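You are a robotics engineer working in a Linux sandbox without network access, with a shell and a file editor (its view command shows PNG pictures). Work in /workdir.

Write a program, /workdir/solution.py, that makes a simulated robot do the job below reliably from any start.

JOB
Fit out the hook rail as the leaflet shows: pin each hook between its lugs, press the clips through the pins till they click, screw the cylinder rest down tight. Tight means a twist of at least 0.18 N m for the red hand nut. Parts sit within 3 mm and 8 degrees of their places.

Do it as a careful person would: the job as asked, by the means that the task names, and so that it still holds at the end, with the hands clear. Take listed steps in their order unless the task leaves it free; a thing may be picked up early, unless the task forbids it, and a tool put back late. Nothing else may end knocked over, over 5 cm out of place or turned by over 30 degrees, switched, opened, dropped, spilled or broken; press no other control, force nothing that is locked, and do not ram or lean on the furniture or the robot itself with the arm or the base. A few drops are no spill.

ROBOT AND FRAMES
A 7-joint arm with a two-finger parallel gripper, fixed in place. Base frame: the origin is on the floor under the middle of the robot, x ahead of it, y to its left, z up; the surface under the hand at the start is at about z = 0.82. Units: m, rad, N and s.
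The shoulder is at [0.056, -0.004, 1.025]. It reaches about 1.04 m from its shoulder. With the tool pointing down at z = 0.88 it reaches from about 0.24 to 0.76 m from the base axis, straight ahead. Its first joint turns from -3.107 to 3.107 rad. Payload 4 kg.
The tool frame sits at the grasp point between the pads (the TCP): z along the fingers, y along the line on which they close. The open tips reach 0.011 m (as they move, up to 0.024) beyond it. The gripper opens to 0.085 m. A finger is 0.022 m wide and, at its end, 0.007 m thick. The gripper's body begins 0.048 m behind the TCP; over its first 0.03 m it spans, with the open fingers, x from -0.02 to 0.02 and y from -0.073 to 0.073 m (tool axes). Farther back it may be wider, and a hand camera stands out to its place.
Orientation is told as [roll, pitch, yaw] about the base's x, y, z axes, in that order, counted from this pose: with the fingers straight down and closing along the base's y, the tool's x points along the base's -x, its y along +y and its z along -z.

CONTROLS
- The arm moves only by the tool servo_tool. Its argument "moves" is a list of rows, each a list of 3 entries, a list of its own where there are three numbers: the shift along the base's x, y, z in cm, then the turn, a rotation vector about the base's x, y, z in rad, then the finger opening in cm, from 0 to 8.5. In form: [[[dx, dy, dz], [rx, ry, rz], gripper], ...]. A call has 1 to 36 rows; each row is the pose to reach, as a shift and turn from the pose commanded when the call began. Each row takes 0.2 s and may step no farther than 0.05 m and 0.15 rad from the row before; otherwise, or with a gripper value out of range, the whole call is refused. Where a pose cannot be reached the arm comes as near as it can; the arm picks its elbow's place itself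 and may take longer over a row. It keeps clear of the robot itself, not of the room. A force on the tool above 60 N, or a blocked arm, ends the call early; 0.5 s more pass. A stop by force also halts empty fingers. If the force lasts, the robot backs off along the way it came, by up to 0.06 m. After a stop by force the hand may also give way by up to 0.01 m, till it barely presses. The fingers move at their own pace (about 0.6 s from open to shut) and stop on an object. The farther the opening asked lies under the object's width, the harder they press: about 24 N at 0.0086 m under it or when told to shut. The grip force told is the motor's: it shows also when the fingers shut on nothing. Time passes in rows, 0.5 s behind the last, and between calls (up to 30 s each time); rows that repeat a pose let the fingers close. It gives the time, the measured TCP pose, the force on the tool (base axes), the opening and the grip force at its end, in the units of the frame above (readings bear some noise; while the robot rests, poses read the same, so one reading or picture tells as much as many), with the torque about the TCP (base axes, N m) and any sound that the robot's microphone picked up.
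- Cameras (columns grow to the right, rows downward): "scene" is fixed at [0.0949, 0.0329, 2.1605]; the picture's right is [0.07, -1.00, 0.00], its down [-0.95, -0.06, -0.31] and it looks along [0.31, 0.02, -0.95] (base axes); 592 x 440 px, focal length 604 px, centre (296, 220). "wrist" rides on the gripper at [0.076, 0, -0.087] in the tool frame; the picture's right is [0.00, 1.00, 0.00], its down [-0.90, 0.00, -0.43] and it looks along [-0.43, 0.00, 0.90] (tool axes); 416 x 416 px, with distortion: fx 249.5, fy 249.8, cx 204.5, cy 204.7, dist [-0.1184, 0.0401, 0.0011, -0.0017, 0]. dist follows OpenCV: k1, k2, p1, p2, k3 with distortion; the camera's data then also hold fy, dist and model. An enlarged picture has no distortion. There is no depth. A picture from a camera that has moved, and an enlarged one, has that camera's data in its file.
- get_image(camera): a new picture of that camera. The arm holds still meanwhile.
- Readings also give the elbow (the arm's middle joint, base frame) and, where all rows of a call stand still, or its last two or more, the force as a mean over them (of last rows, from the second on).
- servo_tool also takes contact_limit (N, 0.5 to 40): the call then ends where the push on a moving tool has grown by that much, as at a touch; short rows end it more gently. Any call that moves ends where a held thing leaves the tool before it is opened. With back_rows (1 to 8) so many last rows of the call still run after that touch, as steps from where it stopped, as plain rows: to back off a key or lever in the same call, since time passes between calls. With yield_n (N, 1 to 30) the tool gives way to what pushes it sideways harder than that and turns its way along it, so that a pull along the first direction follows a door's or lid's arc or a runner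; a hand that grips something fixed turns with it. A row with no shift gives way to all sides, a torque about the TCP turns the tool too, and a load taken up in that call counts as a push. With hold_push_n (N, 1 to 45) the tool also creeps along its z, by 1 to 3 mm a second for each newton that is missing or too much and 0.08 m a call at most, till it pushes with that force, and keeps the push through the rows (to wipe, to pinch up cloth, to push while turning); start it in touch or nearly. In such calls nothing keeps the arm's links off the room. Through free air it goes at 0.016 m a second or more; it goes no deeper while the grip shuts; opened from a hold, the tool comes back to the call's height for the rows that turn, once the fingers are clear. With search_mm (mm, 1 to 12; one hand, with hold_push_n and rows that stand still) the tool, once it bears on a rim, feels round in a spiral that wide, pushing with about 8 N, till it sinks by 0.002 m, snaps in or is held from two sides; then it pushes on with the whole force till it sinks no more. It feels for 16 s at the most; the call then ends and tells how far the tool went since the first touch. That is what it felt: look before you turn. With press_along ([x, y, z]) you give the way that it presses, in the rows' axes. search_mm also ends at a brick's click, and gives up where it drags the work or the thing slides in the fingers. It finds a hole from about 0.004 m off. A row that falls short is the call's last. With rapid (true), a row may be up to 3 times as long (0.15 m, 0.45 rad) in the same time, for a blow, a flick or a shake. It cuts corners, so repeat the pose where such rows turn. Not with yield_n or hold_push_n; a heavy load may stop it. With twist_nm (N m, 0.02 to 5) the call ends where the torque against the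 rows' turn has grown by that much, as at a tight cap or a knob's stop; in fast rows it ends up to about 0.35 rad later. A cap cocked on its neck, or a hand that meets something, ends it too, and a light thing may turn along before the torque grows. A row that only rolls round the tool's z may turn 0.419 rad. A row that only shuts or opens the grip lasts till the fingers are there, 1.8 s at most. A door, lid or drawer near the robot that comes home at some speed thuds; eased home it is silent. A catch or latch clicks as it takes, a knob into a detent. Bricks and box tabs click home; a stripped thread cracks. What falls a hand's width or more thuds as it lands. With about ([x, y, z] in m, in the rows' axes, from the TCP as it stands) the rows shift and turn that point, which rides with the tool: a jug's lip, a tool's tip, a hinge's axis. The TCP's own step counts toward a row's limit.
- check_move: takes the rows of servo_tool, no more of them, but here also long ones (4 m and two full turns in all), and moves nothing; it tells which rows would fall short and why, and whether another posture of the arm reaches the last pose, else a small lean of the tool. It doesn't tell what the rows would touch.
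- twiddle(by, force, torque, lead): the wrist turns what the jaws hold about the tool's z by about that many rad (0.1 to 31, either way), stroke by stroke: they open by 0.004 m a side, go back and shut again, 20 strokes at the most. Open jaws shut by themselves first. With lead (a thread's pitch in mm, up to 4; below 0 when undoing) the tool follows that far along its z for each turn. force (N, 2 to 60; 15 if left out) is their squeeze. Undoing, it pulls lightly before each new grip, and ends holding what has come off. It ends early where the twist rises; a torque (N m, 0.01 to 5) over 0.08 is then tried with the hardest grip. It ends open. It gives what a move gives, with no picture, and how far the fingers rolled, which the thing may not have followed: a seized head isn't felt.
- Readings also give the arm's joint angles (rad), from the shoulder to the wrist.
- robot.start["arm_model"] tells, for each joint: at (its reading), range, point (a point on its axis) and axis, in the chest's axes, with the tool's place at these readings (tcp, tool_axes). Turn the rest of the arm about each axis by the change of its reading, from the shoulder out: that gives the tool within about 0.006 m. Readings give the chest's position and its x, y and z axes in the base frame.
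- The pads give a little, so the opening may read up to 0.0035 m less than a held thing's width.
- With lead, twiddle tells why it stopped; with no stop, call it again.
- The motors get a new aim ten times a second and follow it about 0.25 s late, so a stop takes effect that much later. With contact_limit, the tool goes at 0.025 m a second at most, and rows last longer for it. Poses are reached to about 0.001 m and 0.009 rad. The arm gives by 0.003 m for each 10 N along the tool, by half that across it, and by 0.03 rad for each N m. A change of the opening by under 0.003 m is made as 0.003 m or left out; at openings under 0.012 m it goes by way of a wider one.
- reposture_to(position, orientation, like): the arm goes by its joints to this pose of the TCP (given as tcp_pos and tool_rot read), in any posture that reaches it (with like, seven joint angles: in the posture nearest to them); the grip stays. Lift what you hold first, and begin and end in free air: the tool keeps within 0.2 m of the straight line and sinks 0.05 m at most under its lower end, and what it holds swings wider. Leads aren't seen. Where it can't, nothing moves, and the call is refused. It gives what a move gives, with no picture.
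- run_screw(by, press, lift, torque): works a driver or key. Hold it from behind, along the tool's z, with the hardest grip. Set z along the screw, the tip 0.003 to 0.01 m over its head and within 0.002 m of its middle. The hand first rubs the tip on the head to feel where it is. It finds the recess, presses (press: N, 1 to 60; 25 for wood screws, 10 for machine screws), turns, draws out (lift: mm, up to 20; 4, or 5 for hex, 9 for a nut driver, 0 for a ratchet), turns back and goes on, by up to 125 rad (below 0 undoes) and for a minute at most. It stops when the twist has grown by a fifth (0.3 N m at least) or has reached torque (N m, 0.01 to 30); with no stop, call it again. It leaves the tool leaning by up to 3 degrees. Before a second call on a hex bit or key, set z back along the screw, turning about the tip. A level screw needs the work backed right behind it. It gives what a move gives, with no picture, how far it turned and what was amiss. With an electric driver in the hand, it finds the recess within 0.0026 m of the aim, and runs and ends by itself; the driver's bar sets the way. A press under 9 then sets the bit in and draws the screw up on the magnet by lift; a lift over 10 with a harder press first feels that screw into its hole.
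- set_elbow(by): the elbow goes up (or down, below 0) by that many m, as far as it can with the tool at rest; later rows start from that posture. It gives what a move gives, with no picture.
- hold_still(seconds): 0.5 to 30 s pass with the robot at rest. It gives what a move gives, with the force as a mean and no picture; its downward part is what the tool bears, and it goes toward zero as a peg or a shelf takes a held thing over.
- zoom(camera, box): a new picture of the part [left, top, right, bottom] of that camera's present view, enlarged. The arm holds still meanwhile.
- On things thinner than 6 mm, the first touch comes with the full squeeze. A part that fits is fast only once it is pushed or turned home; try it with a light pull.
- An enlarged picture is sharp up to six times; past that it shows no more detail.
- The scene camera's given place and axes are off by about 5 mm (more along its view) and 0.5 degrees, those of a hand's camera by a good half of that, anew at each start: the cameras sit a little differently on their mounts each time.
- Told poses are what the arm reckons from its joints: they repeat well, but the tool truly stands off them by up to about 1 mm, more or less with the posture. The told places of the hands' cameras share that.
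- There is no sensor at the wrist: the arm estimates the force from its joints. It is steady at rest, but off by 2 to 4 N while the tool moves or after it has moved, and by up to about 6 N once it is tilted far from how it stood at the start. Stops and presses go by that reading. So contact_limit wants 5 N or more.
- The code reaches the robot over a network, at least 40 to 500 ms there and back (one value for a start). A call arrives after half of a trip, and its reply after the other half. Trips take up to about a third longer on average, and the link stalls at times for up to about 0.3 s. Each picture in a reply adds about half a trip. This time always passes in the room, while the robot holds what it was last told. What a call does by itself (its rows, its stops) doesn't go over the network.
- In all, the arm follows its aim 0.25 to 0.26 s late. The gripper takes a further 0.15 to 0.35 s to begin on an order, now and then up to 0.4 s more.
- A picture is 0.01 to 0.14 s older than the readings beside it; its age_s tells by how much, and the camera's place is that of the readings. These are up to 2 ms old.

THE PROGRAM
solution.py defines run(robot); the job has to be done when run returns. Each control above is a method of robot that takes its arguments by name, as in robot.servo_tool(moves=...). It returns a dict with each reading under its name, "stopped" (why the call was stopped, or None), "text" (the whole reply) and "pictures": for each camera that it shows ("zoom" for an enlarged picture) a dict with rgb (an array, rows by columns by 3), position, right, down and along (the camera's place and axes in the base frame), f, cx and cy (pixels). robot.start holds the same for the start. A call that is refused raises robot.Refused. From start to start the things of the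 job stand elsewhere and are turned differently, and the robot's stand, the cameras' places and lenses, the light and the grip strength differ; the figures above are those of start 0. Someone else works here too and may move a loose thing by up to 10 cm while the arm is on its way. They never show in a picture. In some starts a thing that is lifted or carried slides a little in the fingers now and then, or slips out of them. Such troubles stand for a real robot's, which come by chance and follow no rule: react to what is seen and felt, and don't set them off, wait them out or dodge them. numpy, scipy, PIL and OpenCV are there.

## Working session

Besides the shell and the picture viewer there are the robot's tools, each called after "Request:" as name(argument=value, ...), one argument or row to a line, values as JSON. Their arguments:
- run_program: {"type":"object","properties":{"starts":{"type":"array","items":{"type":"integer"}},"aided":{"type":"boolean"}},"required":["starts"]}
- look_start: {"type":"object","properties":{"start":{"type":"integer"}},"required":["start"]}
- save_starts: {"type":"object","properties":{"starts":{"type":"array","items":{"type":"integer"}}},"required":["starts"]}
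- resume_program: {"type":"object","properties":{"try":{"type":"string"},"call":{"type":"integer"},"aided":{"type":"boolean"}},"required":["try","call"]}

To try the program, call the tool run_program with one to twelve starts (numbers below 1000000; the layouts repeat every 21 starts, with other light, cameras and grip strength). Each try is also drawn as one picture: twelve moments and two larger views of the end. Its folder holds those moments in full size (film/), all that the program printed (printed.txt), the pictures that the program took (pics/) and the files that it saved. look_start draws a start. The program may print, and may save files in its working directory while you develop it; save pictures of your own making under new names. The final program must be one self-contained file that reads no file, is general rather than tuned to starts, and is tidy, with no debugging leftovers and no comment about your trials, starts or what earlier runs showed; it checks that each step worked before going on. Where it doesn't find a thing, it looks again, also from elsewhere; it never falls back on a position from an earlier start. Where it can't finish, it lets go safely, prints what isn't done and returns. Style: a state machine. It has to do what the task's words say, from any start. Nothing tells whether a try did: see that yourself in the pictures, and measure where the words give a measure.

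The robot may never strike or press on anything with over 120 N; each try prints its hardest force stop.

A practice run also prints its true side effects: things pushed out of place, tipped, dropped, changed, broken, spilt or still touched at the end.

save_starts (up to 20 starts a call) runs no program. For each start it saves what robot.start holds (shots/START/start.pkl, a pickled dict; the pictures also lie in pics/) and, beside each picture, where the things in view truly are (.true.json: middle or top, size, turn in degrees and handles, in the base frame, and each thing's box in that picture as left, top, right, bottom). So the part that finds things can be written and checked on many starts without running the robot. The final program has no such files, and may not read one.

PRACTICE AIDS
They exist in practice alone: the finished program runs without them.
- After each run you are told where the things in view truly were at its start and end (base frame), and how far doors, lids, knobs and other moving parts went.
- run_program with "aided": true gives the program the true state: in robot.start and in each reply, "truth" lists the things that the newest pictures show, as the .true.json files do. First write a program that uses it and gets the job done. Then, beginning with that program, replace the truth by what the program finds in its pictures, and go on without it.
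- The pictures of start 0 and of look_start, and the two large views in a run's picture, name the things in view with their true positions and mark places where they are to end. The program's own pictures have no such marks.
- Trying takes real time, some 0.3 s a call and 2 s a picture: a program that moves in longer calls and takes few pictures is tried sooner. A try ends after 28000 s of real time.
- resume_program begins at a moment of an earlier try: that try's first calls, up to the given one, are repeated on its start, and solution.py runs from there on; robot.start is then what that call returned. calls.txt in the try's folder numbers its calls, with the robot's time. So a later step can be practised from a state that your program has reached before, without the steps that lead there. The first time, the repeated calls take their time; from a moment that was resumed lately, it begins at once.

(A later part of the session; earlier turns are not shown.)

```bash
cd /workdir; sed -n 420,690p dev/f_job.py
```

```text
        holds = [(down @ move @ inv(down) @ self.hold, sigma) for move, sigma in moves]
        fits = [Fit([view], model, view.tool @ hold, covariance(sigma, inv(hold) @ down), others, 60) for hold, sigma in holds]
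        fit = max(fits, key=lambda f: (f.quality + 0.04 * (f is fits[0]) - 0.4) * (f.count if edge_on else f.count > 40))
        if fit.quality < SEEN + 0.1:
            raise Trouble(f"the {self.part.name} was not made out in the fingers")
        self.hold = inv(view.tool) @ fit.pose
        return view

    def see_seat(self, view):
        """Allows for the little by which the tool truly stands off its told pose, as the rail in the picture shows."""
        point = self.goal.pose[:3, 3]
        frame, sight = inv(self.rail.pose) @ shift(*point), unit(view.eye - point)
        fit = Fit([view], RAIL.model, self.rail.pose, covariance(spread(0.7, 0.7, 0.7, 0.15, 0.15, 0.15), frame),
                  self.solids(point, self.rail), 30)
        if fit.quality > 0.55:
            miss = (fit.pose @ frame)[:3, 3] - point
            self.hold = inv(self.pose) @ shift(*(sight * (miss @ sight) - miss)) @ self.pose @ self.hold

    def gripping(self):
        return self.opening > max(self.grasp.width - 4.5, self.order + 0.7)

    def choose_goal(self, goals):
        """Takes the best of the goals for the part as it is held; tells whether any would do."""
        self.daring += 0.3
        best = self.best_goal(goals, self.hold, self.grasp.width)
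        self.daring -= 0.3
        if best:
            _, self.goal, self.gap = best
        return bool(best)

    def let_go(self):
        """Opens the fingers a little and draws the hand back."""
        self.ease()
        if self.held:
            self.held.pose, self.held = self.pose @ self.hold, None
        self.back = self.pose @ mm(z=-BACK_OFF)
        self.grip(self.gap)
        self.move(self.back, 8 * MM)
        self.back = None

    def lower(self):
        """Lets go of the part on whatever is below it."""
        self.creep(shift(z=TABLE - self.pose[2, 3]) @ self.pose, 6, 3)
        self.let_go()

    # ------------------------------------------------------------ the states

    def survey(self):
        """Finds the rail, sets the camera right against it, and takes a first look at the loose things."""
        scene, base = View(self.robot.start["pictures"]["scene"]), self.kinematics.shoulder
        middle = self.kinematics.bearing(scene.on_level(scene.size / 2, TABLE))
        self.move(shift(z=max(HIGH - self.pose[2, 3], 0.01)) @ self.pose)
        for bearing in middle + np.array([0, 25, -25, 50, -50]) * DEG:
            spot = np.r_[base[:2] + 0.54 * np.array([np.cos(bearing), np.sin(bearing)]), TABLE]
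            self.reposture(looking_at(spot, bearing, 0, 0.5, 0))
            pads = self.see_pads()
            if self.see_rail(self.view(spot, 1)):
                break
        else:
            raise Trouble("the rail was not found")
        self.measure_rail(pads)
        for x, y, slant in [(0, -70, 0), (-290, -60, 0), (290, -60, 0), (150, -260, 0), (-150, -260, 0),
                            (-90, 0, -40), (90, 0, -40), (150, 100, 0), (-150, 100, 0)]:
            view = self.look_down_on(apply(self.rail.pose, np.array([x, y, 0]) * MM), slant * DEG)
            if view and not slant:
                self.review(view)
            if view:
                self.keep_picture(view)
        near, far = sorted(self.steps[1:5:3], key=lambda step: np.linalg.norm((self.rail.pose @ step.seat)[:2, 3]))
        if self.at_home(near.part) and not self.at_home(far.part):
            near.part.pose, far.part.pose = far.part.pose, near.part.pose
        self.surveyed = True
        return self.choose

    def choose(self):
        """Takes up the first step of the leaflet that is not done."""
        self.step = next((step for step in self.steps if not step.part.fitted), None)
        return self.find if self.step else self.finish

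    def find(self):
        self.locate(self.part, doubt=self.setbacks % 3 == 2)
        if self.part in self.clips and not self.at_home(self.part) and not self.engaged():
            self.measure_blocks()
        return self.judge

    def check(self):
        """Looks at the part where it was let go."""
        return self.judge if self.inspect(self.part) else self.find

    def judge(self):
        self.part.fitted = self.seated(self.step) and (self.step.fast or self.part not in [*self.clips, self.nut])
        if self.part.fitted:
            self.setbacks = 0
            return self.choose
        return self.pick if self.step.attempts < PATIENCE else self.finish

    def pick(self):
        part, seat, engaged = self.part, self.seat(self.step), self.engaged()
        if not self.plan():
            return self.drag
        self.grip(self.gap)
        self.travel(part.pose @ self.grasp.tool @ mm(z=-BACK_OFF))
        if not self.still_there(part):
            raise Trouble(f"the {part.name} is no longer where it was")
        T, self.back = part.pose @ self.grasp.tool, self.pose
        self.aim(T @ mm(z=-BACK_OFF + 5), T[:3, 2], np.zeros(3), 0.55)
        if self.creep(T @ mm(z=-2 * self.grasp.pinch), 8, 3):
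            raise Trouble(f"the fingers met something on their way to the {part.name}")
        if self.grasp.pinch:
            self.grip(self.grasp.width + 4)
            self.creep(mm(z=-5) @ T, 5, 0.7)
        self.grip(self.grasp.width - 3.5 if self.grasp.pinch else 0)
        if not self.gripping() or self.opening > self.grasp.width + 2.5:
            raise Trouble(f"the fingers did not close on the {part.name} as they should")
        self.held, self.hold, self.back = part, inv(self.pose) @ part.pose, None
        self.step.attempts, self.setbacks = self.step.attempts + 1, 0
        if self.straight_on:
            return self.tighten if part is self.nut else self.push_on
        for T in [shift(*(seat.short(part.pose) - seat.run) * seat.way) @ self.pose] if engaged else self.way_up():
            if self.creep(T, 15, 4):
                self.let_go()
                raise Trouble(f"the {part.name} is caught on something")
        return self.carry

    def drag(self):
        """Draws a part that cannot be grasped where it lies into the open, under the shut fingertips."""
        if self.engaged():
            raise Trouble(f"there is no way to take the {self.part.name} on")
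        T, move = self.plan_drag()
        self.step.attempts, self.gap = self.step.attempts + 1, 0
        self.grip(0)
        self.travel(mm(z=4) @ T @ mm(z=-BACK_OFF))
        self.back = self.pose
        if self.creep(mm(z=4) @ T, 8, 3) or not self.creep(mm(z=-6) @ T, 6):
            raise Trouble(f"the {self.part.name} was not felt where it should be")
        self.glide([mm(z=-1.5) @ self.pose])
        start = self.pose
        self.creep(shift(*move) @ start, 12, 3)
        self.part.pose = self.pose @ inv(start) @ self.part.pose
        self.ease()
        self.glide([mm(z=8) @ self.pose])
        self.let_go()
        return self.check

    def carry(self):
        """Brings the part before its goal, and makes sure there how it is held."""
        self.see_hold()
        for _ in range(4):
            if not self.choose_goal([g for g in self.goals if not g.snug or self.setbacks < 3]):
                raise Trouble(f"there is no way to set the {self.part.name} down as it is held")
            before = shift(z=8 * MM) @ self.goal.before(self.goal.run)
            self.travel(before @ inv(self.hold))
            view = self.see_hold()
            if np.linalg.norm(offset(before, self.pose @ self.hold) / spread(4, 4, 4, 6, 6, 6)) < 1 and self.choose_goal([self.goal]):
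                if self.goal.snug:
                    self.see_seat(view)
                return self.set_down
        raise Trouble(f"the {self.part.name} keeps shifting in the fingers")

    def push_on(self):
        """Goes on with a part that was left on its way into its seat, and lets go of it where it ends."""
        self.goal = self.goals[0]
        self.creep(self.goal.before(self.goal.run) @ inv(self.hold), 10)
        if self.slide_in() < self.step.slack and self.part in self.clips:
            return self.press
        self.let_go()
        return self.check

    def set_down(self):
        """Lines the part up and slides it along the way into its goal."""
        goal = self.goal
        start, self.back = goal.before(goal.run) @ inv(self.hold), self.pose
        if self.creep(start, 6, 4):
            raise Trouble(f"the {self.part.name} met something before its place")
        self.aim(start, goal.way, apply(self.hold, self.step.lead), 0.3)
        short = self.slide_in()
        if goal.snug and short > self.step.slack:
            self.ease()
            self.creep(start, 25, 3)
            raise Trouble(f"the {self.part.name} stuck {short / MM:.0f} mm before its seat")
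        self.back = None
        if goal.final and self.part is self.nut:
            return self.tighten
        if goal.final and self.part in self.clips and slant_of(self.pose) < 33 * DEG:
            return self.press
        self.let_go()
        return self.check

    def press(self):
        """Presses the clip ever harder until it clicks, or slides too far in the fingers."""
        self.heard, level = "", self.pose[2, 3]
        for _ in range(12):
            depth = np.clip((11 - self.force[2]) * 0.8, 2, 8)
            stopped = self.follow(between(self.pose, mm(z=-depth) @ self.pose, 2 * MM))
            if stopped or self.heard or level - self.pose[2, 3] > 5 * MM or self.force[2] > 22:
                break
        self.step.fast = "snap" in self.heard or "click" in self.heard
        self.let_go()
        return self.check

    def tighten(self):
        """Takes the nut high on its knob, and runs it down its thread until the twist says that it is tight."""
        self.ease()
        self.nut.pose, self.held = self.pose @ self.hold, None
        self.grip(self.grasp.width + 9)
        start = placed(*self.seat(self.step).pose[:2, 3], self.nut.pose[2, 3] + 8 * MM, twist(self.pose @ DOWN)) @ DOWN
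        self.glide([start @ mm(z=-reach_of_tips(self.grasp.width))])
        level = self.pose[2, 3]
        for _ in range(6):
            stopped = self.call("twiddle", by=12.5, force=20, torque=TIGHT, lead=1.25)
            self.order = self.opening
            if stopped:
                break
        self.nut.pose = shift(z=self.pose[2, 3] - level) @ self.nut.pose
        self.step.fast, self.gap = "torque asked for" in (stopped or ""), 42
        self.let_go()
        return self.check

    def recover(self):
        """Gets the hand free after a trouble, and goes on from what it then holds."""
        dropped = self.held and not self.gripping()
        if dropped:
            self.held.pose, self.held = self.pose @ self.hold, None
            self.part.lose()
        if not self.held and self.order < self.gap:
            self.grip(self.gap)
        if self.back is not None:
            back, self.back = self.back, None
            self.move(back, 8 * MM)
        if self.held:
            return self.carry if self.setbacks < 5 and self.step.attempts < PATIENCE else self.put_aside
        if self.setbacks > 8 or self.step and self.step.attempts >= PATIENCE:
            return self.finish
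        if dropped and np.linalg.norm(self.part.last_seen - self.seat(self.step).pose[:3, 3]) < 0.1:
            return self.look_back
        return self.choose if self.surveyed else self.survey

    def put_aside(self):
        """Lowers the part, just as it is held, on to a free spot of the table, or else on to what is below."""
        level = lowest(self.part.shape, self.pose @ self.hold)
        above = shift(*(self.free_spot()[:3, 3] - [*self.pose[:2, 3], level - 0.04])) @ self.pose
        legs = self.route(above)
        if legs:
            self.travel(above, legs)
        self.lower()
        return self.look_back

    def look_back(self):
        """Makes sure that the part which this one goes into has not been knocked from its place."""
        if self.part not in [*self.hooks, self.rest]:
            before = self.steps[self.steps.index(self.step) - 1]
            before.part.fitted = self.inspect(before.part) and self.seated(before)
        return self.choose

    def finish(self):
        """Puts down what is still held, and takes the hand clear of the work."""
        if self.held:
            self.lower()
        if self.surveyed:
            self.look_down_on(self.rail.pose[:3, 3])
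        return None


def run(robot):
    Job(robot).run()
```

```bash
cd /workdir; cat dev/e_place.py
```

```text
# ---------------------------------------------------------------- the workplace

FLAT = spread(4, 4, 1, 0.2, 0.2, 3)
SEEN = 0.42
OVERVIEW = 0.17


def angle_between(a, b):
    return np.arccos(np.clip(unit(a) @ unit(b), -1, 1))


class Workplace(Arm):
    """The arm together with what it knows of the table: where things are, and how to get about among them."""

    def __init__(self, robot):
        super().__init__(robot)
        flip = turn(Z * np.pi)
        self.rail, self.leaflet = Thing("hook rail", RAIL, STEEL), Thing("leaflet", LEAFLET, PAPER)
        self.blocks = [Thing("hook block", HOOK_BLOCK, WOOD), Thing("pin block", PIN_BLOCK, WOOD)]
        pockets = [mm(x, 0, 20.6) @ way for x in POCKETS for way in (np.eye(4), flip)]
        cradles = [mm(x, 0, 22.8) @ turn(Z * way * DEG) @ mm(-20.4) for x in CRADLES for way in (90, -90)]
        slots = [mm(55, y, 7.9) @ way @ mm(y=-3) for y in SLOTS for way in (np.eye(4), flip)]
        sides = [turn(Y * pitch * DEG) for pitch in (90, -90)]
        self.hooks = [Thing(name, shape, None, [lying(shape, pitch) for pitch in (0, 90, -90)], [[np.eye(4)], sides], self.blocks[0], pockets)
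                      for name, shape in (("cylinder hook", CYLINDER_HOOK), ("hose hook", HOSE_HOOK))]
        flat, on_head = lying(PIN, 2.5), lying(PIN, -90)
        self.pins = [Thing(f"{side} pin", PIN, None, [flat, on_head], [[flat], [on_head]], self.blocks[1], cradles)
                     for side in ("left", "right")]
        self.clips = [Thing(f"{side} clip", CLIP, GOLD, [lying(CLIP, 90), lying(CLIP, -90)], [[], sides], self.blocks[1], slots)
                      for side in ("left", "right")]
        self.rest = Thing("cylinder rest", REST, STEEL, rests=[[np.eye(4)], [turn(X * 90 * DEG)]])
        self.nut = Thing("hand nut", NUT, RED, [lying(NUT, roll=roll) for roll in (0, 90, 63, 180)],
                         [[np.eye(4)], [turn(X * 90 * DEG) @ turn(Z * a * DEG) for a in range(0, 360, 60)]])
        self.loose = [*self.blocks, self.rest, self.nut, *self.hooks, *self.clips, *self.pins]
        self.held, self.hold, self.album = None, None, []

    def around(self, *but):
        return [t for t in [self.rail, self.leaflet, *self.loose] if t.pose is not None and t is not self.held and t not in but]

    def solids(self, point, *but):
        """What may hide a point from the camera."""
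        near = [t for t in self.around(self.leaflet, *but) if np.linalg.norm(t.centre - point) < t.shape.model.radius + 0.1]
        carried = [(self.held.shape.model, self.pose @ self.hold)] if self.held not in (None, *but) else []
        return [(t.shape.model, t.pose) for t in near] + carried

    # ------------------------------------------------------------ getting about

    def room(self, obstacles, T, floor=None):
        """How far the hand, and what it holds, keep from everything at a tool pose."""
        room = obstacles.clearance(hand_shape(round(self.opening)), T, floor)
        return min(room, obstacles.clearance(self.held.shape, T @ self.hold, floor)) if self.held else room

    def route(self, goal):
        """Legs to a pose: straight, or else up, across and down; None if there is no way.

        Long legs pass above the height of all loose things, since someone may have moved them. A leg is a pose
        and whether the wrist may turn the long way round to it.
        """
        start, obstacles = self.pose, Obstacles(self.around())
        leave, arrive = (min(self.room(obstacles, T) - 1 * MM, 6 * MM) for T in (start, goal))
        most = max(1, self.kinematics.strain(start) + 0.1, self.kinematics.strain(goal) + 0.1)
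        tops = [apply(t.pose, t.shape.model.points)[:, 2].max() if t.pose is not None else TABLE + t.shape.model.radius * 2
                for t in self.loose if not t.fitted and t is not self.held and t not in self.blocks]
        floor = min(max([TABLE + 25 * MM, *tops]), TABLE + 0.1)

        def free(A, B, margin, floor=None, turning=False):
            poses = between(A, B, 12 * MM, 0.08, self.extra_turn(A, B, goal) if turning else 0.0)
            return (all(self.kinematics.strain(T) < most for T in poses[::3])
                    and all(self.room(obstacles, T, floor) > margin for T in poses))

        def gate(T, level, margin, wide):
            """A pose in the open, at a level or above, from which the way to T is free."""
            ways = self.kinematics.bearing(T[:3, 3]) + np.array([180, 135, -135, 90, -90, 45, -45, 0]) * DEG
            for distance, way in [(0, 0), *product((0.02, 0.045, 0.08, 0.13), ways)]:
                P = shift(distance * np.cos(way), distance * np.sin(way), max(level - T[2, 3], 0)) @ T
                if self.kinematics.strain(P) < most and self.room(obstacles, P, floor) > wide + 1 * MM and free(P, T, margin):
                    return P
            return None

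        def upright(T, radius):
            return shift(*(unit(T[:3, 3] * (1, 1, 0)) * radius + Z * T[2, 3])) @ turn(Z * twist(T @ DOWN)) @ DOWN

        near = np.linalg.norm(offset(start, goal) / spread(60, 60, 60, 30, 30, 30)) < 1 and not self.extra_turn(start, goal)
        if free(start, goal, min(leave, arrive)) if near else free(start, goal, 12 * MM, floor, True):
            return [(goal, not near)]
        for wide, level in product((12 * MM, 5 * MM), min(start[2, 3], goal[2, 3]) + np.arange(0.02, 0.36, 0.025)):
            A = gate(start, level, leave, wide)
            B = None if A is None else gate(goal, level, arrive, wide)
            if B is None:
                continue
            for across in [[(B, True)]] + [[(upright(A, r), False), (upright(B, r), True), (B, False)] for r in (0.54, 0.62, 0.47)]:
                if all(free(P, Q, wide, floor, turning) for (P, _), (Q, turning) in zip([(A, False)] + across, across)):
                    return [(A, False), *across, (goal, False)]
        return None

    def take(self, legs):
        if legs is None:
            raise Trouble("there is no free way for the hand")
        for k, (T, turning) in enumerate(legs, 1):
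            if abs(self.reading["joint angles"][2]) > 0.9:
                self.call("set_elbow", by=0.4)
            if np.linalg.norm(offset(self.pose, T) / spread(1.5, 1.5, 1.5, 1, 1, 1)) > 1 or (turning and len(legs) > 1):
                self.move(T, 0.03 if k == len(legs) > 1 else 0.045, legs[-1][0] if turning else None)

    def travel(self, goal, legs=None):
        """Goes to a pose; where the arm falls short, it tries once more from the plain posture."""
        try:
            self.take(legs or self.route(goal))
        except OutOfReach:
            self.unwind()
            self.take(self.route(goal))

    def stand_at(self, poses):
        """Goes with open fingers to the first of the poses that is free and within reach; tells if there was one."""
        obstacles = Obstacles(self.around())
        fine = (T for T in poses if self.kinematics.strain(T) < 1 and abs(self.kinematics.joints(T)[6]) < 2.9
                and obstacles.clearance(hand_shape(85), T) > 12 * MM)
        for T in islice(fine, 6):
            legs = self.route(T)
            if legs is None:
                continue
            try:
                self.travel(T, legs)
            except OutOfReach:
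                continue
            if self.order < 85:
                self.grip(85)
            return True
        return False

    def look_down_on(self, point, slant=0.0):
        """A picture of the table round a point, from high above."""
        point = np.r_[point[:2], TABLE]
        if self.stand_at(looking_at(point, self.kinematics.bearing(point) + side * DEG, slant + lean * DEG, distance)
                         for lean in (0, -12, 12, -24, 24) for side in (0, 60, -60) for distance in (0.42, 0.36, 0.31)):
            return self.view(point, OVERVIEW)
        return None

    def look_at(self, points, side, lean, half, thing, distance=0.21, unlike=()):
        """A close picture of points of a thing, from about the given side and lean and unlike other views; or None."""
        centre = (points.min(0) + points.max(0)) / 2
        solids = self.solids(centre, thing)

        def sight(side, lean):
            return np.array([np.cos(side) * np.sin(lean), np.sin(side) * np.sin(lean), np.cos(lean)])

        options = []
        for s in side + np.arange(12) * 30 * DEG:
            for slope in np.array([0, 25, 45]) * DEG:
                eye = centre + sight(s, slope) * distance
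                hidden = np.any([m.hides(apply(inv(T), eye), apply(inv(T), points)) for m, T in solids] + [0 * points[:, 0]], 0)
                cost = 2 * hidden.mean() + angle_between(sight(s, slope), sight(side, lean)) + 0.1 * abs(wrap(s - side))
                cost += 2 * any(angle_between(eye - centre, v.eye - centre) < 35 * DEG for v in unlike)
                for farther in (0, 0.06):
                    T = looking_at(centre, s, slope, distance + farther)
                    options.append((cost + 4 * farther + 0.6 * self.kinematics.strain(T), T))
        return self.view(centre, half) if self.stand_at(T for _, T in sorted(options, key=lambda option: option[0])) else None

    # ------------------------------------------------------------ the rail, and the camera on its mount

    def see_pads(self):
        """Finds roughly how the camera sits on its mount, from the pads of the open fingers."""
        self.grip(85)
        views = [self.view(apply(self.pose, np.array([2, side * 45.5, -6]) * MM), 24 * MM) for side in (-1, 1)]
        for view in views:
            view.occluders = []
        fit = Fit(views, OPEN_PADS, views[0].tool, covariance(spread(3, 3, 3, 0.4, 0.4, 0.4), CAMERA), starts=300)
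        if fit.quality < SEEN:
            raise Trouble("the fingers were not made out in the picture")
        self.mount = inv(CAMERA) @ inv(fit.pose) @ views[0].pose
        return fit

    def see_rail(self, view):
        """Looks for the rail, with its front to the robot, and for the leaflet behind it."""
        for _, guess in search(view, RAIL.model, np.eye(4), STEEL, covered(view, []), 4):
            if guess[:2, 1] @ guess[:2, 3] > 0:
                fit = max((Fit([view], RAIL.model, guess @ mm(x), spread(12, 4, 1, 0.1, 0.1, 1.5), starts=60)
                           for x in range(-60, 61, 20)), key=lambda f: f.quality)
                if fit.quality > 0.55:
                    self.rail.pose = fit.pose
                    break
        else:
            return False
        for _, guess in search(view, LEAFLET.model, np.eye(4), PAPER, covered(view, [(RAIL.model, self.rail.pose)])):
            if guess[:2, 1] @ self.rail.pose[:2, 1] > 0.8:
                fit = Fit([view], LEAFLET.model, guess, spread(20, 8, 1, 0.3, 0.1, 2.5))
                if fit.quality > 0.55:
                    self.leaflet.pose = fit.pose
                    return True
        return False

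    def measure_rail(self, pads):
        """Looks at the rail from all round, and solves for its pose together with the camera's mount."""
        sightings = []
        for x, side, lean, distance, half in [(0, 90, 0, 0.36, 0.18), (-1, 180, 45, 0.2, 0.06), (-1, 60, 0, 0.2, 0.06),
                                              (1, 120, 25, 0.2, 0.06), (1, 0, 45, 0.2, 0.06), (0, -60, 45, 0.22, 0.07)]:
            spot = apply(self.rail.pose, np.array([[x * LUG_CENTRE, 0, PIN_LEVEL]]) * MM)
            view = self.look_at(spot, heading(self.rail.pose) + side * DEG, lean * DEG, half, self.rail, distance)
            frame = inv(self.rail.pose) @ shift(*spot[0])
            fit = view and Fit([view], RAIL.model, self.rail.pose, covariance(spread(2, 2, 2.5, 0.6, 0.6, 0.6), frame))
            if fit and fit.quality > SEEN:
                sightings.append((view, fit))
        if len(sightings) < 4:
            raise Trouble("the rail was not made out from close by")
        slack = covariance(spread(0.2, 0.2, 0.2, 0.02, 0.02, 0.02))

        def misfit(d):
            mount, rail = self.mount @ nudge(d[:6]), self.rail.pose @ nudge(d[6:])
            pairs = [(fit, inv(view.pose) @ fit.pose, inv(view.told @ mount) @ rail) for view, fit in sightings]
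            pairs.append((pads, inv(CAMERA @ self.mount), inv(CAMERA @ mount)))
            return np.concatenate([np.linalg.solve(np.linalg.cholesky(fit.covariance + slack), offset(seen, due))
                                   for fit, seen, due in pairs])

        d = least_squares(misfit, np.zeros(12), x_scale=MM, loss="soft_l1", f_scale=2).x
        self.mount, self.rail.pose = self.mount @ nudge(d[:6]), self.rail.pose @ nudge(d[6:])

    # ------------------------------------------------------------ the loose things

    def review(self, view, wanted=None):
        """Checks the loose things in a picture from above, and looks in it for those that are missing."""
        for thing in self.loose:
            if thing.fitted:
                continue
            if thing.pose is not None and self.gone(view, thing):
                for other in self.loose:
                    if other.holder is thing and not other.fitted and self.at_home(other):
                        other.lose()
                thing.lose()
            if thing.pose is None:
                thing.pose = self.spot(view, thing, thing is wanted)

    def at_home(self, thing):
        return thing.pose is not None and thing.holder is not None and thing.holder.pose is not None and any(
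            np.linalg.norm(offset(thing.holder.pose @ home, thing.pose)[:3]) < 6 * MM for home in thing.homes)

    def gone(self, view, thing):
        """Whether the picture shows the place of a thing, and the thing is not there."""
        points = apply(thing.pose, thing.shape.model.points)
        if self.at_home(thing) or view.inside(view.project(points), 8).mean() < 0.7:
            return False
        fit = Fit([view], thing.shape.model, thing.pose, FLAT / 3, self.solids(thing.centre, thing), 10, 1)
        return fit.count > 15 and fit.quality < (0.3 if thing.shape is PIN else SEEN)

    def spot(self, view, thing, thorough):
        """Where a picture from above seems to show a thing, if anywhere."""
        model, holder, rod = thing.shape.model, thing.holder, thing.shape is PIN
        homes = [holder.pose @ home for home in thing.homes] if holder and holder.pose is not None else []
        rivals = [t.centre for t in self.around(thing) if t.shape is thing.shape or (thing in self.hooks and t in self.hooks)]

        def new(T):
            centre = apply(T, model.centre)
            return (all(np.linalg.norm(centre - c) > (12 * MM if rod else 25 * MM) for c in rivals)
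                    and all(np.linalg.norm(offset(miss, T) / spread(8, 8, 12, 60, 60, 60)) > 1 for miss in thing.misses)
                    and view.inside(view.project(centre), 10) and 0.25 < np.linalg.norm(centre[:2]) < 1)

        def best(guesses, sigma, least):
            fits = [(score, Fit([view], model, T, sigma, self.solids(T[:3, 3], thing), 30, 2)) for score, T in guesses if new(T)]
            fits = [(fit.quality + score / 2, fit.pose) for score, fit in fits if fit.quality > least]
            return max(fits, key=lambda pair: pair[0])[1] if fits else None

        pose = best([(0, T) for T in homes], FLAT / 3, 0.56 if rod else 0)
        if pose is None and (thorough or rod or not holder):
            hidden = covered(view, [(t.shape.model, t.pose) for t in self.around(*self.blocks, thing)])
            found = [g for lie in thing.lies for g in search(view, model, lie, thing.finish, hidden, 4)]
            found = [(score, next((H for H in homes if np.linalg.norm(offset(H, T) / spread(9, 9, 40, 30, 30, 15)) < 1), T))
                     for score, T in found if score > (0.55 if thorough else 0.72)]
            pose = best(found, FLAT, SEEN if thorough or not rod else 0.5)
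        return pose

    def stations(self):
        """Points over which the camera covers the table round the rail."""
        spots = [(0, -70), (-290, -60), (290, -60), (0, -270), (-290, -270), (290, -270), (330, 170), (-330, 170),
                 (-540, -100), (540, -100)]
        return [apply(self.rail.pose, np.array([x, y, 0]) * MM) for x, y in spots]

    def inspect(self, thing):
        """Measures a thing from two sides, starting from where it is thought to be; tells whether it was there."""
        model, views = thing.shape.model, []
        first = heading(thing.pose) + np.pi
        second = min((first + k * np.pi / 2 for k in (-1, 1)), key=lambda s: abs(wrap(s - self.kinematics.bearing(thing.centre))))
        for side, lean, least in ((first, 45 * DEG, SEEN - 0.05), (second, 25 * DEG, SEEN)):
            points = apply(thing.pose, model.points[np.linspace(0, len(model.points) - 1, 30).astype(int)])
            views.append(self.look_at(points, side, lean, model.radius + 9 * MM, thing, unlike=views))
            if views[-1] is None or (thing in self.hooks and self.tell_hooks_apart(thing, views) is not thing):
                return False
            if not self.refit(thing, views, spread(3, 3, 4, 3, 4, 4), least):
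                return False
        return True

    def measure_blocks(self):
        for block in self.blocks:
            view = block.pose is not None and self.look_down_on(block.centre)
            if view and not self.refit(block, [view], FLAT):
                self.review(view)

    def tell_hooks_apart(self, thing, views):
        """Which hook is at the place of one, since they look alike from above; puts a mix-up right."""
        others, sigma = self.solids(thing.centre, *self.hooks), spread(3, 3, 4, 3, 4, 4)
        fits = [(Fit(views, hook.shape.model, thing.pose @ turn(way), covariance(sigma, shift(*hook.shape.model.centre)), others), hook)
                for hook in self.hooks if hook is thing or not hook.fitted for way in (0 * Z, np.pi * Z)]
        fit, hook = max(fits, key=lambda pair: pair[0].quality)
        if fit.quality < 0.55:
            return None
        thing.pose = hook.pose
        hook.pose = fit.pose
        return hook

    def refit(self, thing, views, sigma, least=SEEN):
        """Fits a thing anew to the views; a pin may be rolled any way round."""
        model, others = thing.shape.model, self.solids(thing.centre, thing)
        middle = shift(*(model.centre * (X if thing.shape is PIN else 1)))
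        fit = Fit(views, model, thing.pose, covariance(sigma, middle), others)
        if thing.shape is PIN and sigma[3] > 2 * DEG:
            rolls = [Fit(views, model, fit.pose @ turn(X * roll * DEG), covariance(spread(1.5, 1.5, 2, 10, 3, 2), middle), others, 40, 2)
                     for roll in range(0, 360, 30)]
            fit = Fit(views, model, max(rolls, key=lambda f: f.quality).pose, covariance(spread(1, 1, 1, 6, 2, 2), middle), others)
        if fit.quality > least:
            thing.pose = fit.pose
        return fit.quality > least

    def still_there(self, thing):
        """A last look before a grasp; tells whether the thing is where it was, and sets its pose right."""
        model = thing.shape.model
        view = self.view(thing.centre, model.radius + 9 * MM)
        if not self.refit(thing, [view], spread(0.5, 0.5, 0.4, 0.7, 0.7, 0.7)):
            return False
        level = inv(thing.pose) @ shift(*thing.centre)
        here, moved_ = (Fit([view], model, thing.pose, covariance(sigma, level), self.solids(thing.centre, thing))
                        for sigma in (spread(0.3, 0.3, 0.3, 0.3, 0.3, 0.3), spread(6, 6, 0.3, 0.3, 0.3, 8)))
        return moved_.quality < here.quality + 0.1

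    def discern(self, thing, point):
        """Looks at a point from three sides for a thing in any attitude; tells whether it is there."""
        thing.pose, model, views = None, thing.shape.model, []
        probe = point + np.array([Z, X, -X, Y, -Y]) * 10 * MM
        for side, lean in ((0, 0), (70, 45), (-70, 45)):
            side = self.kinematics.bearing(point) + np.pi + side * DEG
            views.append(self.look_at(probe, side, lean * DEG, 1.5 * model.radius + 20 * MM, thing, 0.23, views))
            if views[-1] is None:
                return False
            explain(views[-1], self.solids(point))
        thing.pose = self.best_attitude(thing, views, point)
        return thing.pose is not None

    def best_attitude(self, thing, views, point):
        model, others = thing.shape.model, self.solids(point)
        step = model.radius / MM / 14
        wide, narrow = (covariance(spread(*[step * k] * 3, *[7 * k] * 3), shift(*model.centre)) for k in (1, 0.4))

        def merit(fit):
            return (fit.quality - 0.3) * fit.count

        guesses = attitudes(views, model, point)
        guesses += attitudes(views, model, apply(guesses[0], model.centre))
        fits = [Fit(views, model, T, wide, others, 30, 2) for T in guesses]
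        fits = [Fit(views, model, fit.pose, narrow, others) for fit in sorted(fits, key=merit)[-8:]]
        fits = [fit for fit in fits if fit.quality > SEEN + 0.05 and lowest(thing.shape, fit.pose) > TABLE - 5 * MM]
        return max(fits, key=merit).pose if fits else None

    def keep_picture(self, view):
        """Keeps a picture from above, with what was where, to tell later what has changed in it."""
        self.album.append((self.pose, view, {thing: thing.pose for thing in self.loose}))

    def changes(self, page, thing):
        """Takes a kept picture anew, and lists the points where something unknown of the thing's size has come."""
        pose, earlier, then = page
        if not self.stand_at([pose]):
            return []
        view = self.view(earlier.target, OVERVIEW)
        self.review(view)
        moved_ = [(t.shape.model, T) for t in self.loose for T in (then[t], t.pose) if T is not None and t is not thing
                  and (then[t] is None or t.pose is None or np.linalg.norm(offset(then[t], t.pose) / spread(5, 5, 5, 9, 9, 9)) > 1)]
        hidden = cv2.dilate(covered(view, moved_).astype(np.uint8), np.ones((7, 7), np.uint8)) > 0
        obstacles = Obstacles(self.around(thing))
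        return [obstacles.first_hit(view.eye, view.ray(pixel)) - view.ray(pixel) * 10 * MM
                for _, pixel in new_edges(view, earlier, hidden, thing.shape.model.radius)]

    def confirm(self, thing, doubt=False):
        """Whether a thing is where it is thought to be, lying that way or (the only test in doubt) any way."""
        centre = thing.centre
        if not doubt and self.inspect(thing):
            return True
        if thing.pose is not None and np.linalg.norm(thing.centre - centre) > 25 * MM and self.inspect(thing):
            return True
        return self.discern(thing, centre) and self.inspect(thing)

    def locate(self, thing, doubt):
        """Finds a thing for certain: where it was, else where something has changed, else anywhere on the table."""
        if thing.pose is not None:
            view = self.look_down_on(thing.centre)
            if view:
                self.review(view)
            if thing.pose is not None and self.confirm(thing, doubt):
                return
        thing.lose()
        near, tried = self.rail.centre if thing.last_seen is None else thing.last_seen, []
        for page in sorted(self.album, key=lambda page: np.linalg.norm(page[1].target - near)):
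            for point in self.changes(page, thing):
                if all(np.linalg.norm(point - p) > 20 * MM for p in tried):
                    tried.append(point)
                    if self.discern(thing, point) and self.inspect(thing):
                        return
        thing.misses = []
        for spot in sorted(self.stations(), key=lambda spot: np.linalg.norm(spot - near)):
            for _ in range(2):
                thing.lose()
                view = self.look_down_on(spot)
                if view:
                    self.review(view, thing)
                if thing.pose is None:
                    break
                thing.misses.append(thing.pose)
                if self.confirm(thing, doubt):
                    return
        thing.lose()
        thing.last_seen = near
        raise Trouble(f"the {thing.name} was not found")
```

```bash
cd /workdir; cat dev/b_models.py dev/c_arm.py
```

```text
# ---------------------------------------------------------------- the kit and the hand (mm)
# Rail: origin on the table under the stud, x to the right, y to the back. Hooks: origin in the eye, x along
# its hole, open toward -y. Pin: origin under the head, x toward the tip, the flat toward -z. Clip: origin at
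# the straight leg's end, the wavy leg toward +y. Rest and nut: origin at the foot of the hole.

TABLE = 0.82
RAIL_TOP, PIN_LEVEL, STUD_TOP = 66.0, 79.0, 82.9
LUG_CENTRE, LUG_GAP, LUG_OUTER = 104.9, 6.95, 11.05
PIN_LENGTH, HEAD_LENGTH, HEAD_RADIUS, HEAD_FLAT, SHANK_RADIUS, CROSS_HOLE = 42.75, 9.8, 11.0, 6.95, 5.0, 30.75
REST_THICKNESS, NUT_HEIGHT = 3.9, 20.0


class Shape:
    """A model to find in pictures, and boxes (x0, x1, y0, y1, z0, z1, optionally a pose) to keep clear of."""

    def __init__(self, faces, boxes, plain=()):
        self.model = Model(faces, plain)
        limits = np.array([b[:6] for b in boxes], float).reshape(-1, 3, 2) * MM
        self.halves = np.abs(limits[..., 1] - limits[..., 0]) / 2
        self.boxes = np.array([(b[6] if len(b) > 6 else np.eye(4)) @ shift(*c) for b, c in zip(boxes, limits.mean(2))])


def both_sides(boxes):
    return [*boxes, *((-b[1], -b[0], *b[2:]) for b in boxes)]


def rail_shape():
    top, c, gap, outer = RAIL_TOP, LUG_CENTRE, LUG_GAP, LUG_OUTER
    plate = [(-14.45, top), (16.55, top), (16.55, 91), (-6.1, 91), (-11.45, 88.6), (-14.45, 83.1)]
    hole = [arc(0, PIN_LEVEL, 5.55)]
    blocks = [(c - gap, c + gap, 13.55, 16.55, top, 90.99), (15.85, 19.55, -13.75, 13.75, top, 69.05),
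              (135.9, 167.6, -49.7, 49.7, 0, 11.5), (135.8, 165.2, 16.2, 28.75, 11.5, 57.5),
              (135.8, 165.2, -28.75, -16.2, 11.5, 57.5)]
    half = prism(plate, 0, c - outer, c - gap, hole) + prism(plate, 0, c + gap, c + outer, hole)
    half += prism([(top, c + outer), (71.45, c + outer), (71.45, 124), (top, 131)], 1, -11, 11)
    half += [f for b in blocks for f in box(*b)]
    shelf = (-19.9, 19.9, -35.7, -16.35, 62.9, 65.65)
    tube = (arc(13.75, 63.05, 2.95, 0, 90, 4) + arc(-13.75, 63.05, 2.95, 90, 180, 4)
            + arc(-13.75, 37.05, 2.95, 180, 270, 4) + arc(13.75, 37.05, 2.95, 270, 360, 4))
    faces = (half + moved(half, mirror=True) + prism(tube, 0, -168.9, 168.9) + box(*shelf)
             + lathe([(top, 4.03), (STUD_TOP - 1.4, 4.03), (STUD_TOP, 2.9)], 2))
    blocks += [(c - outer, c - gap, -14.5, 16.6, top, 91), (c + gap, c + outer, -14.5, 16.6, top, 91),
               (c + outer, 124, -11, 11, top, 71.5), (124, 128, -11, 11, top, 70),
               (136, 167, -17, 17, 0, 35), (147, 156, -44, 44, 11, 15)]
    return Shape(faces, both_sides(blocks) + [shelf, (-170, 170, -16.7, 16.7, 34, top), (-4, 4, -4, 4, top, STUD_TOP)])


def hook_shape(stem, strap, boxes):
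    eye = [(stem + 4, 13), (9, 13), (13, 9), (13, -13), (-13, -13), (-13, 9), (-9, 13), (stem, 13)]
    return Shape(prism(eye + strap, 0, -6, 6, [arc(0, 0, 5.5)]), [(-6, 6, *b) for b in [(-13, 13, -13, 13), *boxes]])


def pin_shape():
    cut = np.degrees(np.arcsin(HEAD_FLAT / HEAD_RADIUS))
    faces = prism(arc(0, 0, HEAD_RADIUS, -cut, 180 + cut, 22), 0, -HEAD_LENGTH, 0)
    faces += lathe([(0, SHANK_RADIUS), (39, SHANK_RADIUS), (PIN_LENGTH, 3.1)], 0)
    ring = np.array(arc(CROSS_HOLE, 0, 2.25, n=12))
    mouth = np.c_[ring, np.sqrt(SHANK_RADIUS ** 2 - ring[:, 1] ** 2) + 0.05]
    faces += skin([mouth - (0, 0, 0.02), mouth]) + skin([mouth * (1, 1, -1), (mouth - (0, 0, 0.02)) * (1, 1, -1)])
    return Shape(faces, [(-HEAD_LENGTH, 0, -10.5, 10.5, -HEAD_FLAT, 10), (0, PIN_LENGTH, -4.5, 4.5, -4.5, 4.5)])


CLIP_PATH = [(0, 0.4), (0, 37.8), *arc(9.45, 37.8, 9.45, 165, -45, 11), (10.6, 26.3), (3.4, 20.2), (6.0, 14.6), (6.4, 10.9),
             (4.8, 6.8), (7.8, 0.4)]


def rest_shape():
    plate = [(-15, -32.4), (15, -32.4), (15, 11), (11, 15), (-11, 15), (-15, 11)]
    band = arc(0, -182.4, 150, 66.3, 113.7, 17) + arc(0, -182.4, 147, 113.7, 66.3, 17)
    pieces = [(-12.6, 12.6, 146.6, 150, 0, 16, mm(y=-182.4) @ turn(Z * a * DEG)) for a in (-19, -9.5, 0, 9.5, 19)]
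    return Shape(prism(plate, 2, 0, REST_THICKNESS, [arc(0, 0, 4.2)]) + prism(band, 2, 0, 15.9),
                 [(-15, 15, -32.4, 15, 0, REST_THICKNESS), *pieces])


def nut_shape():
    t = np.arange(48) * np.pi / 24
    lobes = 14.15 + np.cos(6 * t)
    rings = [np.c_[(lobes - d) * np.cos(t), (lobes - d) * np.sin(t), np.full(48, z)]
             for d, z in [(1.7, 8.2), (0.5, 8.7), (0, 9.9), (0, 18.3), (0.5, 19.5), (1.7, NUT_HEIGHT)]]
    faces = skin(rings) + lathe([(0, 8.3), (8.2, 8.3)], 2)
    faces += prism(arc(0, 0, 5.4), 2, NUT_HEIGHT, NUT_HEIGHT + 0.05, [arc(0, 0, 4.25)])
    return Shape(faces, [(-8, 8, -8, 8, 0, 8), *((-8, 8, -13.3, 13.3, 8, NUT_HEIGHT, turn(Z * a * DEG)) for a in (0, 60, 120))])


POCKETS = (33.0, -33.0)
CRADLES, SLOTS = (-55.0, 0.0), (-25.0, 31.0)


def pocket(x, y, outer, inner, low, high):
    """Faces and boxes of four walls round a point, given by their outer and inner half sizes."""
    (a, b), (c, d) = outer, inner
    faces = moved(prism(rectangle(-a, a, -b, b), 2, low, high, [rectangle(-c, c, -d, d)]), x, y)
    walls = [(c, a, -b, b), (-a, -c, -b, b), (-a, a, d, b), (-a, a, -b, -d)]
    return faces, [(*wall, low, high, mm(x, y)) for wall in walls]


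def hook_block_shape():
    base = (-64.85, 64.85, -31.9, 31.9, 0, 7)
    faces, boxes = box(*base), [base]
    for x in POCKETS:
        sides, walls = pocket(x, 0, (14.8, 20), (7.3, 14.3), 7, 17.1)
        faces, boxes = faces + sides, boxes + walls
    return Shape(faces, boxes)


def pin_block_shape():
    base = (-84.9, 84.9, -54.9, 54.9, 0, 7.3)
    faces, boxes = box(*base), [base]
    fork = [(7.3, -11.9), (23.7, -11.9), (23.7, -5.7), (17.7, -5.7), (17.7, 5.7), (23.7, 5.7), (23.7, 11.9), (7.3, 11.9)]
    for x in CRADLES:
        boxes += [(x - 11.7, x + 11.7, -30.2, -21.2, 7.3, 16)]
        faces += box(*boxes[-1])
        for y in (-12.2, 13.8):
            faces += moved(prism(fork, 1, y - 2.9, y + 2.9), x)
            boxes += [(x - 11.9, x + 11.9, y - 2.9, y + 2.9, 7.3, 23.7)]
    for y in SLOTS:
        sides, walls = pocket(55, y, (10, 12), (1.9, 5.7), 7.3, 24.6)
        faces, boxes = faces + sides, boxes + walls
    return Shape(faces, boxes)


RAIL = rail_shape()
SHEET = turn(X * 60 * DEG)
LEAFLET = Shape([(apply(SHEET, loop) + (0, 0, 5), apply(SHEET, normal)) for loop, normal in box(-210, 210, 0, 297, -3, 0)],
                [(-215, 215, -2, 305, -60, 8, SHEET), (-215, 215, 20, 200, 0, 20)])
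CYLINDER_HOOK = hook_shape(1, arc(-12.95, 59.9, 13.95, 0, 180, 9) + [(-26.9, 44), (-30.9, 44)]
                           + arc(-12.95, 59.9, 17.95, 180, 0, 9), [(1, 5, 13, 60), (-31, -27, 44, 60), (-31, 5, 60, 78)])
HOSE_HOOK = hook_shape(2, arc(-4, 29.85, 6, 0, 90, 4) + arc(-18, 45.9, 10.05, 270, 180, 4) + [(-28.05, 61.85), (-24, 61.85)]
                       + arc(-18, 45.9, 6, 180, 270, 4) + arc(-4, 29.85, 10, 90, 0, 4),
                       [(2, 6, 13, 36), (-26, 4, 35, 41), (-28, -24, 40, 62)])
PIN = pin_shape()
CLIP = Shape(wire(CLIP_PATH, 1.19), [(-1.2, 1.2, -1.2, 9, -0.5, 26), (-1.2, 1.2, -1.2, 19.9, 26, 48.5)])
REST, NUT = rest_shape(), nut_shape()
HOOK_BLOCK, PIN_BLOCK = hook_block_shape(), pin_block_shape()

CAMERA = mm(76.2, 0, -86.0) @ turn(Z * 90 * DEG) @ turn(X * -25.5 * DEG)


def reach_of_tips(opening):
    """How far the finger tips reach beyond the TCP at an opening (both in mm)."""
    return np.sqrt(57.15 ** 2 - (opening / 2 - 4.9) ** 2) - 32.2


OPEN_PADS = Model([f for a, b, tip in [(42.63, 44.1, 8.1), (44.1, 49.25, 8.11)] for y in ((a, b), (-b, -a))
                   for f in box(-10.9, 10.9, *y, -25.6, tip)])


@lru_cache(maxsize=None)
def hand_shape(opening):
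    """The hand in the tool frame at an opening in mm. The pads look 3.5 mm shorter than they reach."""
    w, tip = opening / 2, reach_of_tips(opening)

    def fingers(end):
        one = [(-11, 11, w, w + 6.6, tip - 37.5, end), (-8, 8, w + 6.6, w + 13.7, tip - 40.5, tip - 6.5),
               (-19.5, 19.5, min(w, 6 + w / 2), w + 15, -80, tip - 39.5), (-14, 14, w + 6, w + 35, tip - 63.5, tip - 38.5),
               (-14, 14, 20, 73, -95, tip - 61.5)]
        return one + [(*b[:2], -b[3], -b[2], *b[4:]) for b in one] + [(-20, 20, -40, 40, -78, -48)]

    behind = [(-38, 38, -42, 42, -135, -76), (38, 107, -18, 18, -127, -71), (-59, -38, -20, 20, -135, -78),
              (-42, 88, -48, 48, -200, -126), (-50, 50, -50, 50, -330, -200)]
    return Shape([f for b in fingers(tip - 3.5) for f in box(*b)], fingers(tip) + behind)


# ---------------------------------------------------------------- the arm

DOWN = np.diag([-1.0, 1.0, -1.0, 1.0])
HIGH = 1.21


class Trouble(Exception):
    """A step did not work; the state machine looks again and retries."""


class OutOfReach(Trouble):
    """The arm fell short of a pose, as when it has wound itself up."""


class Kinematics:
    """The arm as an upper arm, a forearm and a hand, with the elbow straight up."""

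    def __init__(self, start):
        model = start["arm_model"]
        chain = np.array([model["point"][k] for k in (1, 3, 5)] + [model["tcp"]]) + start["chest position"]
        self.shoulder, self.limits = chain[0], np.array(model["range"])
        self.upper, self.fore, self.hand = np.linalg.norm(np.diff(chain, axis=0), axis=1)

    def bearing(self, point):
        return np.arctan2(point[1] - self.shoulder[1], point[0] - self.shoulder[0])

    def joints(self, T):
        wrist = T[:3, 3] - self.hand * T[:3, 2]
        span = np.linalg.norm(wrist - self.shoulder)
        elbow = np.arccos(np.clip((span ** 2 - self.upper ** 2 - self.fore ** 2) / (2 * self.upper * self.fore), -1, 1))
        shoulder = (np.arccos((wrist[2] - self.shoulder[2]) / span)
                    - np.arctan2(self.fore * np.sin(elbow), self.upper + self.fore * np.cos(elbow)))
        R = turn(-Y * (shoulder + elbow)) @ turn(-Z * self.bearing(wrist)) @ T
        return np.array([self.bearing(wrist), shoulder, 0, elbow, -np.arctan2(R[1, 2], R[0, 2]),
                         np.arccos(np.clip(R[2, 2], -1, 1)), np.arctan2(R[2, 1], R[2, 0])])

    def strain(self, T):
        """0 for a pose that the arm takes with ease, 1 or more for one that it cannot be trusted to reach."""
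        q = self.joints(T)
        return max(0, (0.8 - q[3]) / 0.45, (q[3] - self.limits[3, 1] + 0.25) / 0.2, (q[5] - self.limits[5, 1] + 0.3) / 0.2,
                   (0.5 - q[5]) / 0.2, (0.13 - q[1]) / 0.1, abs(q[4]) - 0.8, min(abs(q[6]) - self.limits[6, 1] + 0.3, 0.3) * 2)


def twist(T):
    """The part of a rotation that is about the vertical."""
    return np.arctan2(T[1, 0] - T[0, 1], T[0, 0] + T[1, 1])


def wrap(angle):
    return (angle + np.pi) % (2 * np.pi) - np.pi


def between(A, B, step=0.045, turn_step=0.12, extra_turn=0.0):
    """Poses from A (left out) to B; the turn about the vertical is the short one, plus extra_turn."""
    spin = twist(B @ inv(A)) + extra_turn
    lean = rotvec(turn(-Z * spin) @ B @ inv(A))
    way = B[:3, 3] - A[:3, 3]
    n = int(np.ceil(max(np.linalg.norm(way) / step, np.hypot(spin, np.linalg.norm(lean)) / turn_step, 1e-6)))
    poses = []
    for t in np.arange(1, n + 1) / n:
        poses.append(turn(Z * spin * t) @ turn(lean * t) @ A)
        poses[-1][:3, 3] = A[:3, 3] + way * t
    return poses


def looking_at(point, side, lean, distance, aside=10 * DEG):
    """The tool pose from which the camera sees a point from a distance.

    side is the compass direction from the tool to its camera, lean the angle of the sight line from straight
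    down toward the fingers' side, aside the angle by which the point lies off the picture's middle, away from them.
    """
    T = turn(Z * (side + np.pi)) @ turn(Y * (25.5 * DEG - lean - aside)) @ DOWN
    sight = apply(turn(Z * (side + np.pi)) @ turn(-Y * lean), -Z)
    return shift(*(point - distance * sight - apply(T, CAMERA[:3, 3]))) @ T


class Arm:
    """Moves and pictures. Tool poses are kept in the frame of the wrist camera's readings."""

    def __init__(self, robot):
        self.robot, self.reading = robot, robot.start
        self.lens = robot.start["pictures"]["wrist"]
        self.bias, self.mount = np.zeros(3), np.eye(4)
        self.order = 85.0
        self.heard, self.owed = "", np.zeros(3)
        self.kinematics = Kinematics(robot.start)

    @property
    def pose(self):
        T = shift(*(self.reading["tcp_pos"] + self.bias))
        T[:3, :3] = Rotation.from_euler("xyz", self.reading["tool_rot"]).as_matrix()
        return T @ DOWN

    @property
    def opening(self):
        return self.reading["opening"] / MM

    @property
    def force(self):
        return np.array(self.reading.get("mean force", self.reading["force"]))

    def call(self, name, **arguments):
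        try:
            self.reading = getattr(self.robot, name)(**arguments)
        except self.robot.Refused as refusal:
            raise Trouble(f"{name} was refused: {refusal}") from None
        self.heard += str(self.reading.get("heard", ""))
        stopped = self.reading["stopped"] or next((key for key in self.reading if "out of reach" in key), None)
        return stopped and stopped.split(";")[0]

    def extra_turn(self, *path):
        """The whole turns to add to the short way along a path from here, so that the wrist stays within its range."""
        poses = [path[0]] + [T for A, B in zip(path, path[1:]) for T in between(A, B, 0.2, 0.5)]
        rolls = np.unwrap([self.reading["joint angles"][6]] + [self.kinematics.joints(T)[6] for T in poses])
        return 0.0 if abs(rolls[-1]) < np.pi + 0.15 else -2 * np.pi * np.sign(rolls[-1])

    def follow(self, poses, **options):
        """Runs along the poses and comes to rest; returns why the arm stopped early, if it did."""
        for _ in range(len(poses) // 10 + 6):
            now = self.pose
            poses = between(now, poses[0], 0.049, 0.14) + poses[1:]
            turned = np.cumsum([np.linalg.norm(rotvec(a @ inv(b))) for a, b in zip(poses, [now] + poses)])
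            n = min(34, int((turned < 2).sum()))
            batch, poses = poses[:n], poses[n:]
            rows = [[((T[:3, 3] - now[:3, 3]) * 100).tolist(), rotvec(T @ inv(now)).tolist(), self.order / 10]
                    for T in batch + batch[-1:] * (0 if poses else 2)]
            stopped = self.call("servo_tool", moves=rows, **options)
            self.owed = np.zeros(3) if stopped else self.owed + batch[-1][:3, 3] - self.pose[:3, 3]
            if stopped or not poses:
                return stopped
        return "out of reach"

    def glide(self, poses):
        stopped = self.follow(poses)
        if stopped:
            raise Trouble(f"the arm stopped ({stopped})")

    def ease(self):
        """Takes back most of the way that the arm was told to go but could not, so that it barely presses."""
        if np.linalg.norm(self.owed) > 2.5 * MM:
            self.follow([shift(*(-0.8 * self.owed)) @ self.pose])

    def move(self, goal, step=0.045, then=None):
        """A straight move that has to arrive; given the pose that comes `then`, it may turn the long way round."""
        for turns in (self.extra_turn(self.pose, goal, then) if then is not None else 0.0, 0.0):
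            stopped = self.follow(between(self.pose, goal, step, extra_turn=turns))
            error = offset(self.pose, goal)
            if stopped or np.linalg.norm(error[:3]) > 15 * MM:
                break
            if np.linalg.norm(error[:3]) < 4 * MM and np.linalg.norm(error[3:]) < 3 * DEG:
                self.owed = np.zeros(3)
                return
        if stopped and "out of reach" not in stopped:
            raise Trouble(f"the arm stopped ({stopped})")
        raise OutOfReach("the arm fell short")

    def aim(self, goal, way, point, tolerance):
        """Lines a point of the tool up with its place at the goal, across the way that it will go next.

        The arm ignores steps under a millimetre, so each correction is made with a short run-up.
        """
        way = unit(way)
        for _ in range(5):
            miss = apply(goal, point) - apply(self.pose, point)
            if np.linalg.norm(np.cross(miss, way)) < tolerance * MM and np.linalg.norm(offset(self.pose, goal)[3:]) < 0.8 * DEG:
                return
            target = self.pose @ nudge(offset(self.pose, goal) * 0.85)
            self.glide([shift(*(-3 * MM * way)) @ target, target])

    def grip(self, opening):
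        self.order, self.owed = float(np.clip(opening, 0, 85)), np.zeros(3)
        self.call("servo_tool", moves=[[[0, 0, 0], [0, 0, 0], self.order / 10]] * 4)

    def view(self, point, half):
        """An enlarged wrist picture of a point with `half` metres around it."""
        q = apply(inv(self.pose @ CAMERA @ self.mount), point)
        lens = self.lens
        size = np.array(lens["rgb"].shape[1::-1])
        slope = q[:2] / max(q[2], 0.02)
        k1, k2 = lens.get("dist", (0, 0))[:2]
        r2 = min(slope @ slope, 1.0)
        centre = slope * (1 + k1 * r2 + k2 * r2 ** 2) * lens["f"] + (lens["cx"], lens["cy"])
        reach = np.clip(half / max(q[2], 0.02) * lens["f"], size.min() / 12, size.min() / 2 - 0.1)
        centre = np.clip(centre, reach + 0.05, size - reach - 0.05)
        reply = self.robot.zoom(camera="wrist", box=np.r_[centre - reach, centre + reach].tolist())
        view = View(reply["pictures"]["zoom"], self.mount)
        view.tool, view.target = view.told @ inv(CAMERA), point
        view.occluders = [(hand_shape(round(self.opening)).model, view.tool)]
        self.bias = view.tool[:3, 3] - self.reading["tcp_pos"]
        return view

    def reposture(self, goal):
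        """Goes to a pose high above the table by the joints, into the plain elbow-up posture."""
        like = self.kinematics.joints(goal)
        angles = Rotation.from_matrix((goal @ DOWN)[:3, :3]).as_euler("xyz")
        self.call("reposture_to", position=(goal[:3, 3] - self.bias).tolist(), orientation=angles.tolist(), like=like.tolist())
        self.call("hold_still", seconds=0.5)

    def unwind(self):
        """Rises above everything, and there takes up the plain posture again."""
        bearing, here = self.kinematics.bearing(self.pose[:3, 3]), self.pose
        high = placed(0.52 * np.cos(bearing), 0.52 * np.sin(bearing), HIGH, bearing) @ DOWN
        self.follow(between(here, shift(z=max(HIGH - 0.15 - here[2, 3], 0.005)) @ here))
        self.follow(between(self.pose, shift(*(high[:3, 3] - self.pose[:3, 3])) @ self.pose))
        if self.pose[2, 3] < HIGH - 0.07:
            raise Trouble("the arm cannot rise")
        self.reposture(high)
```

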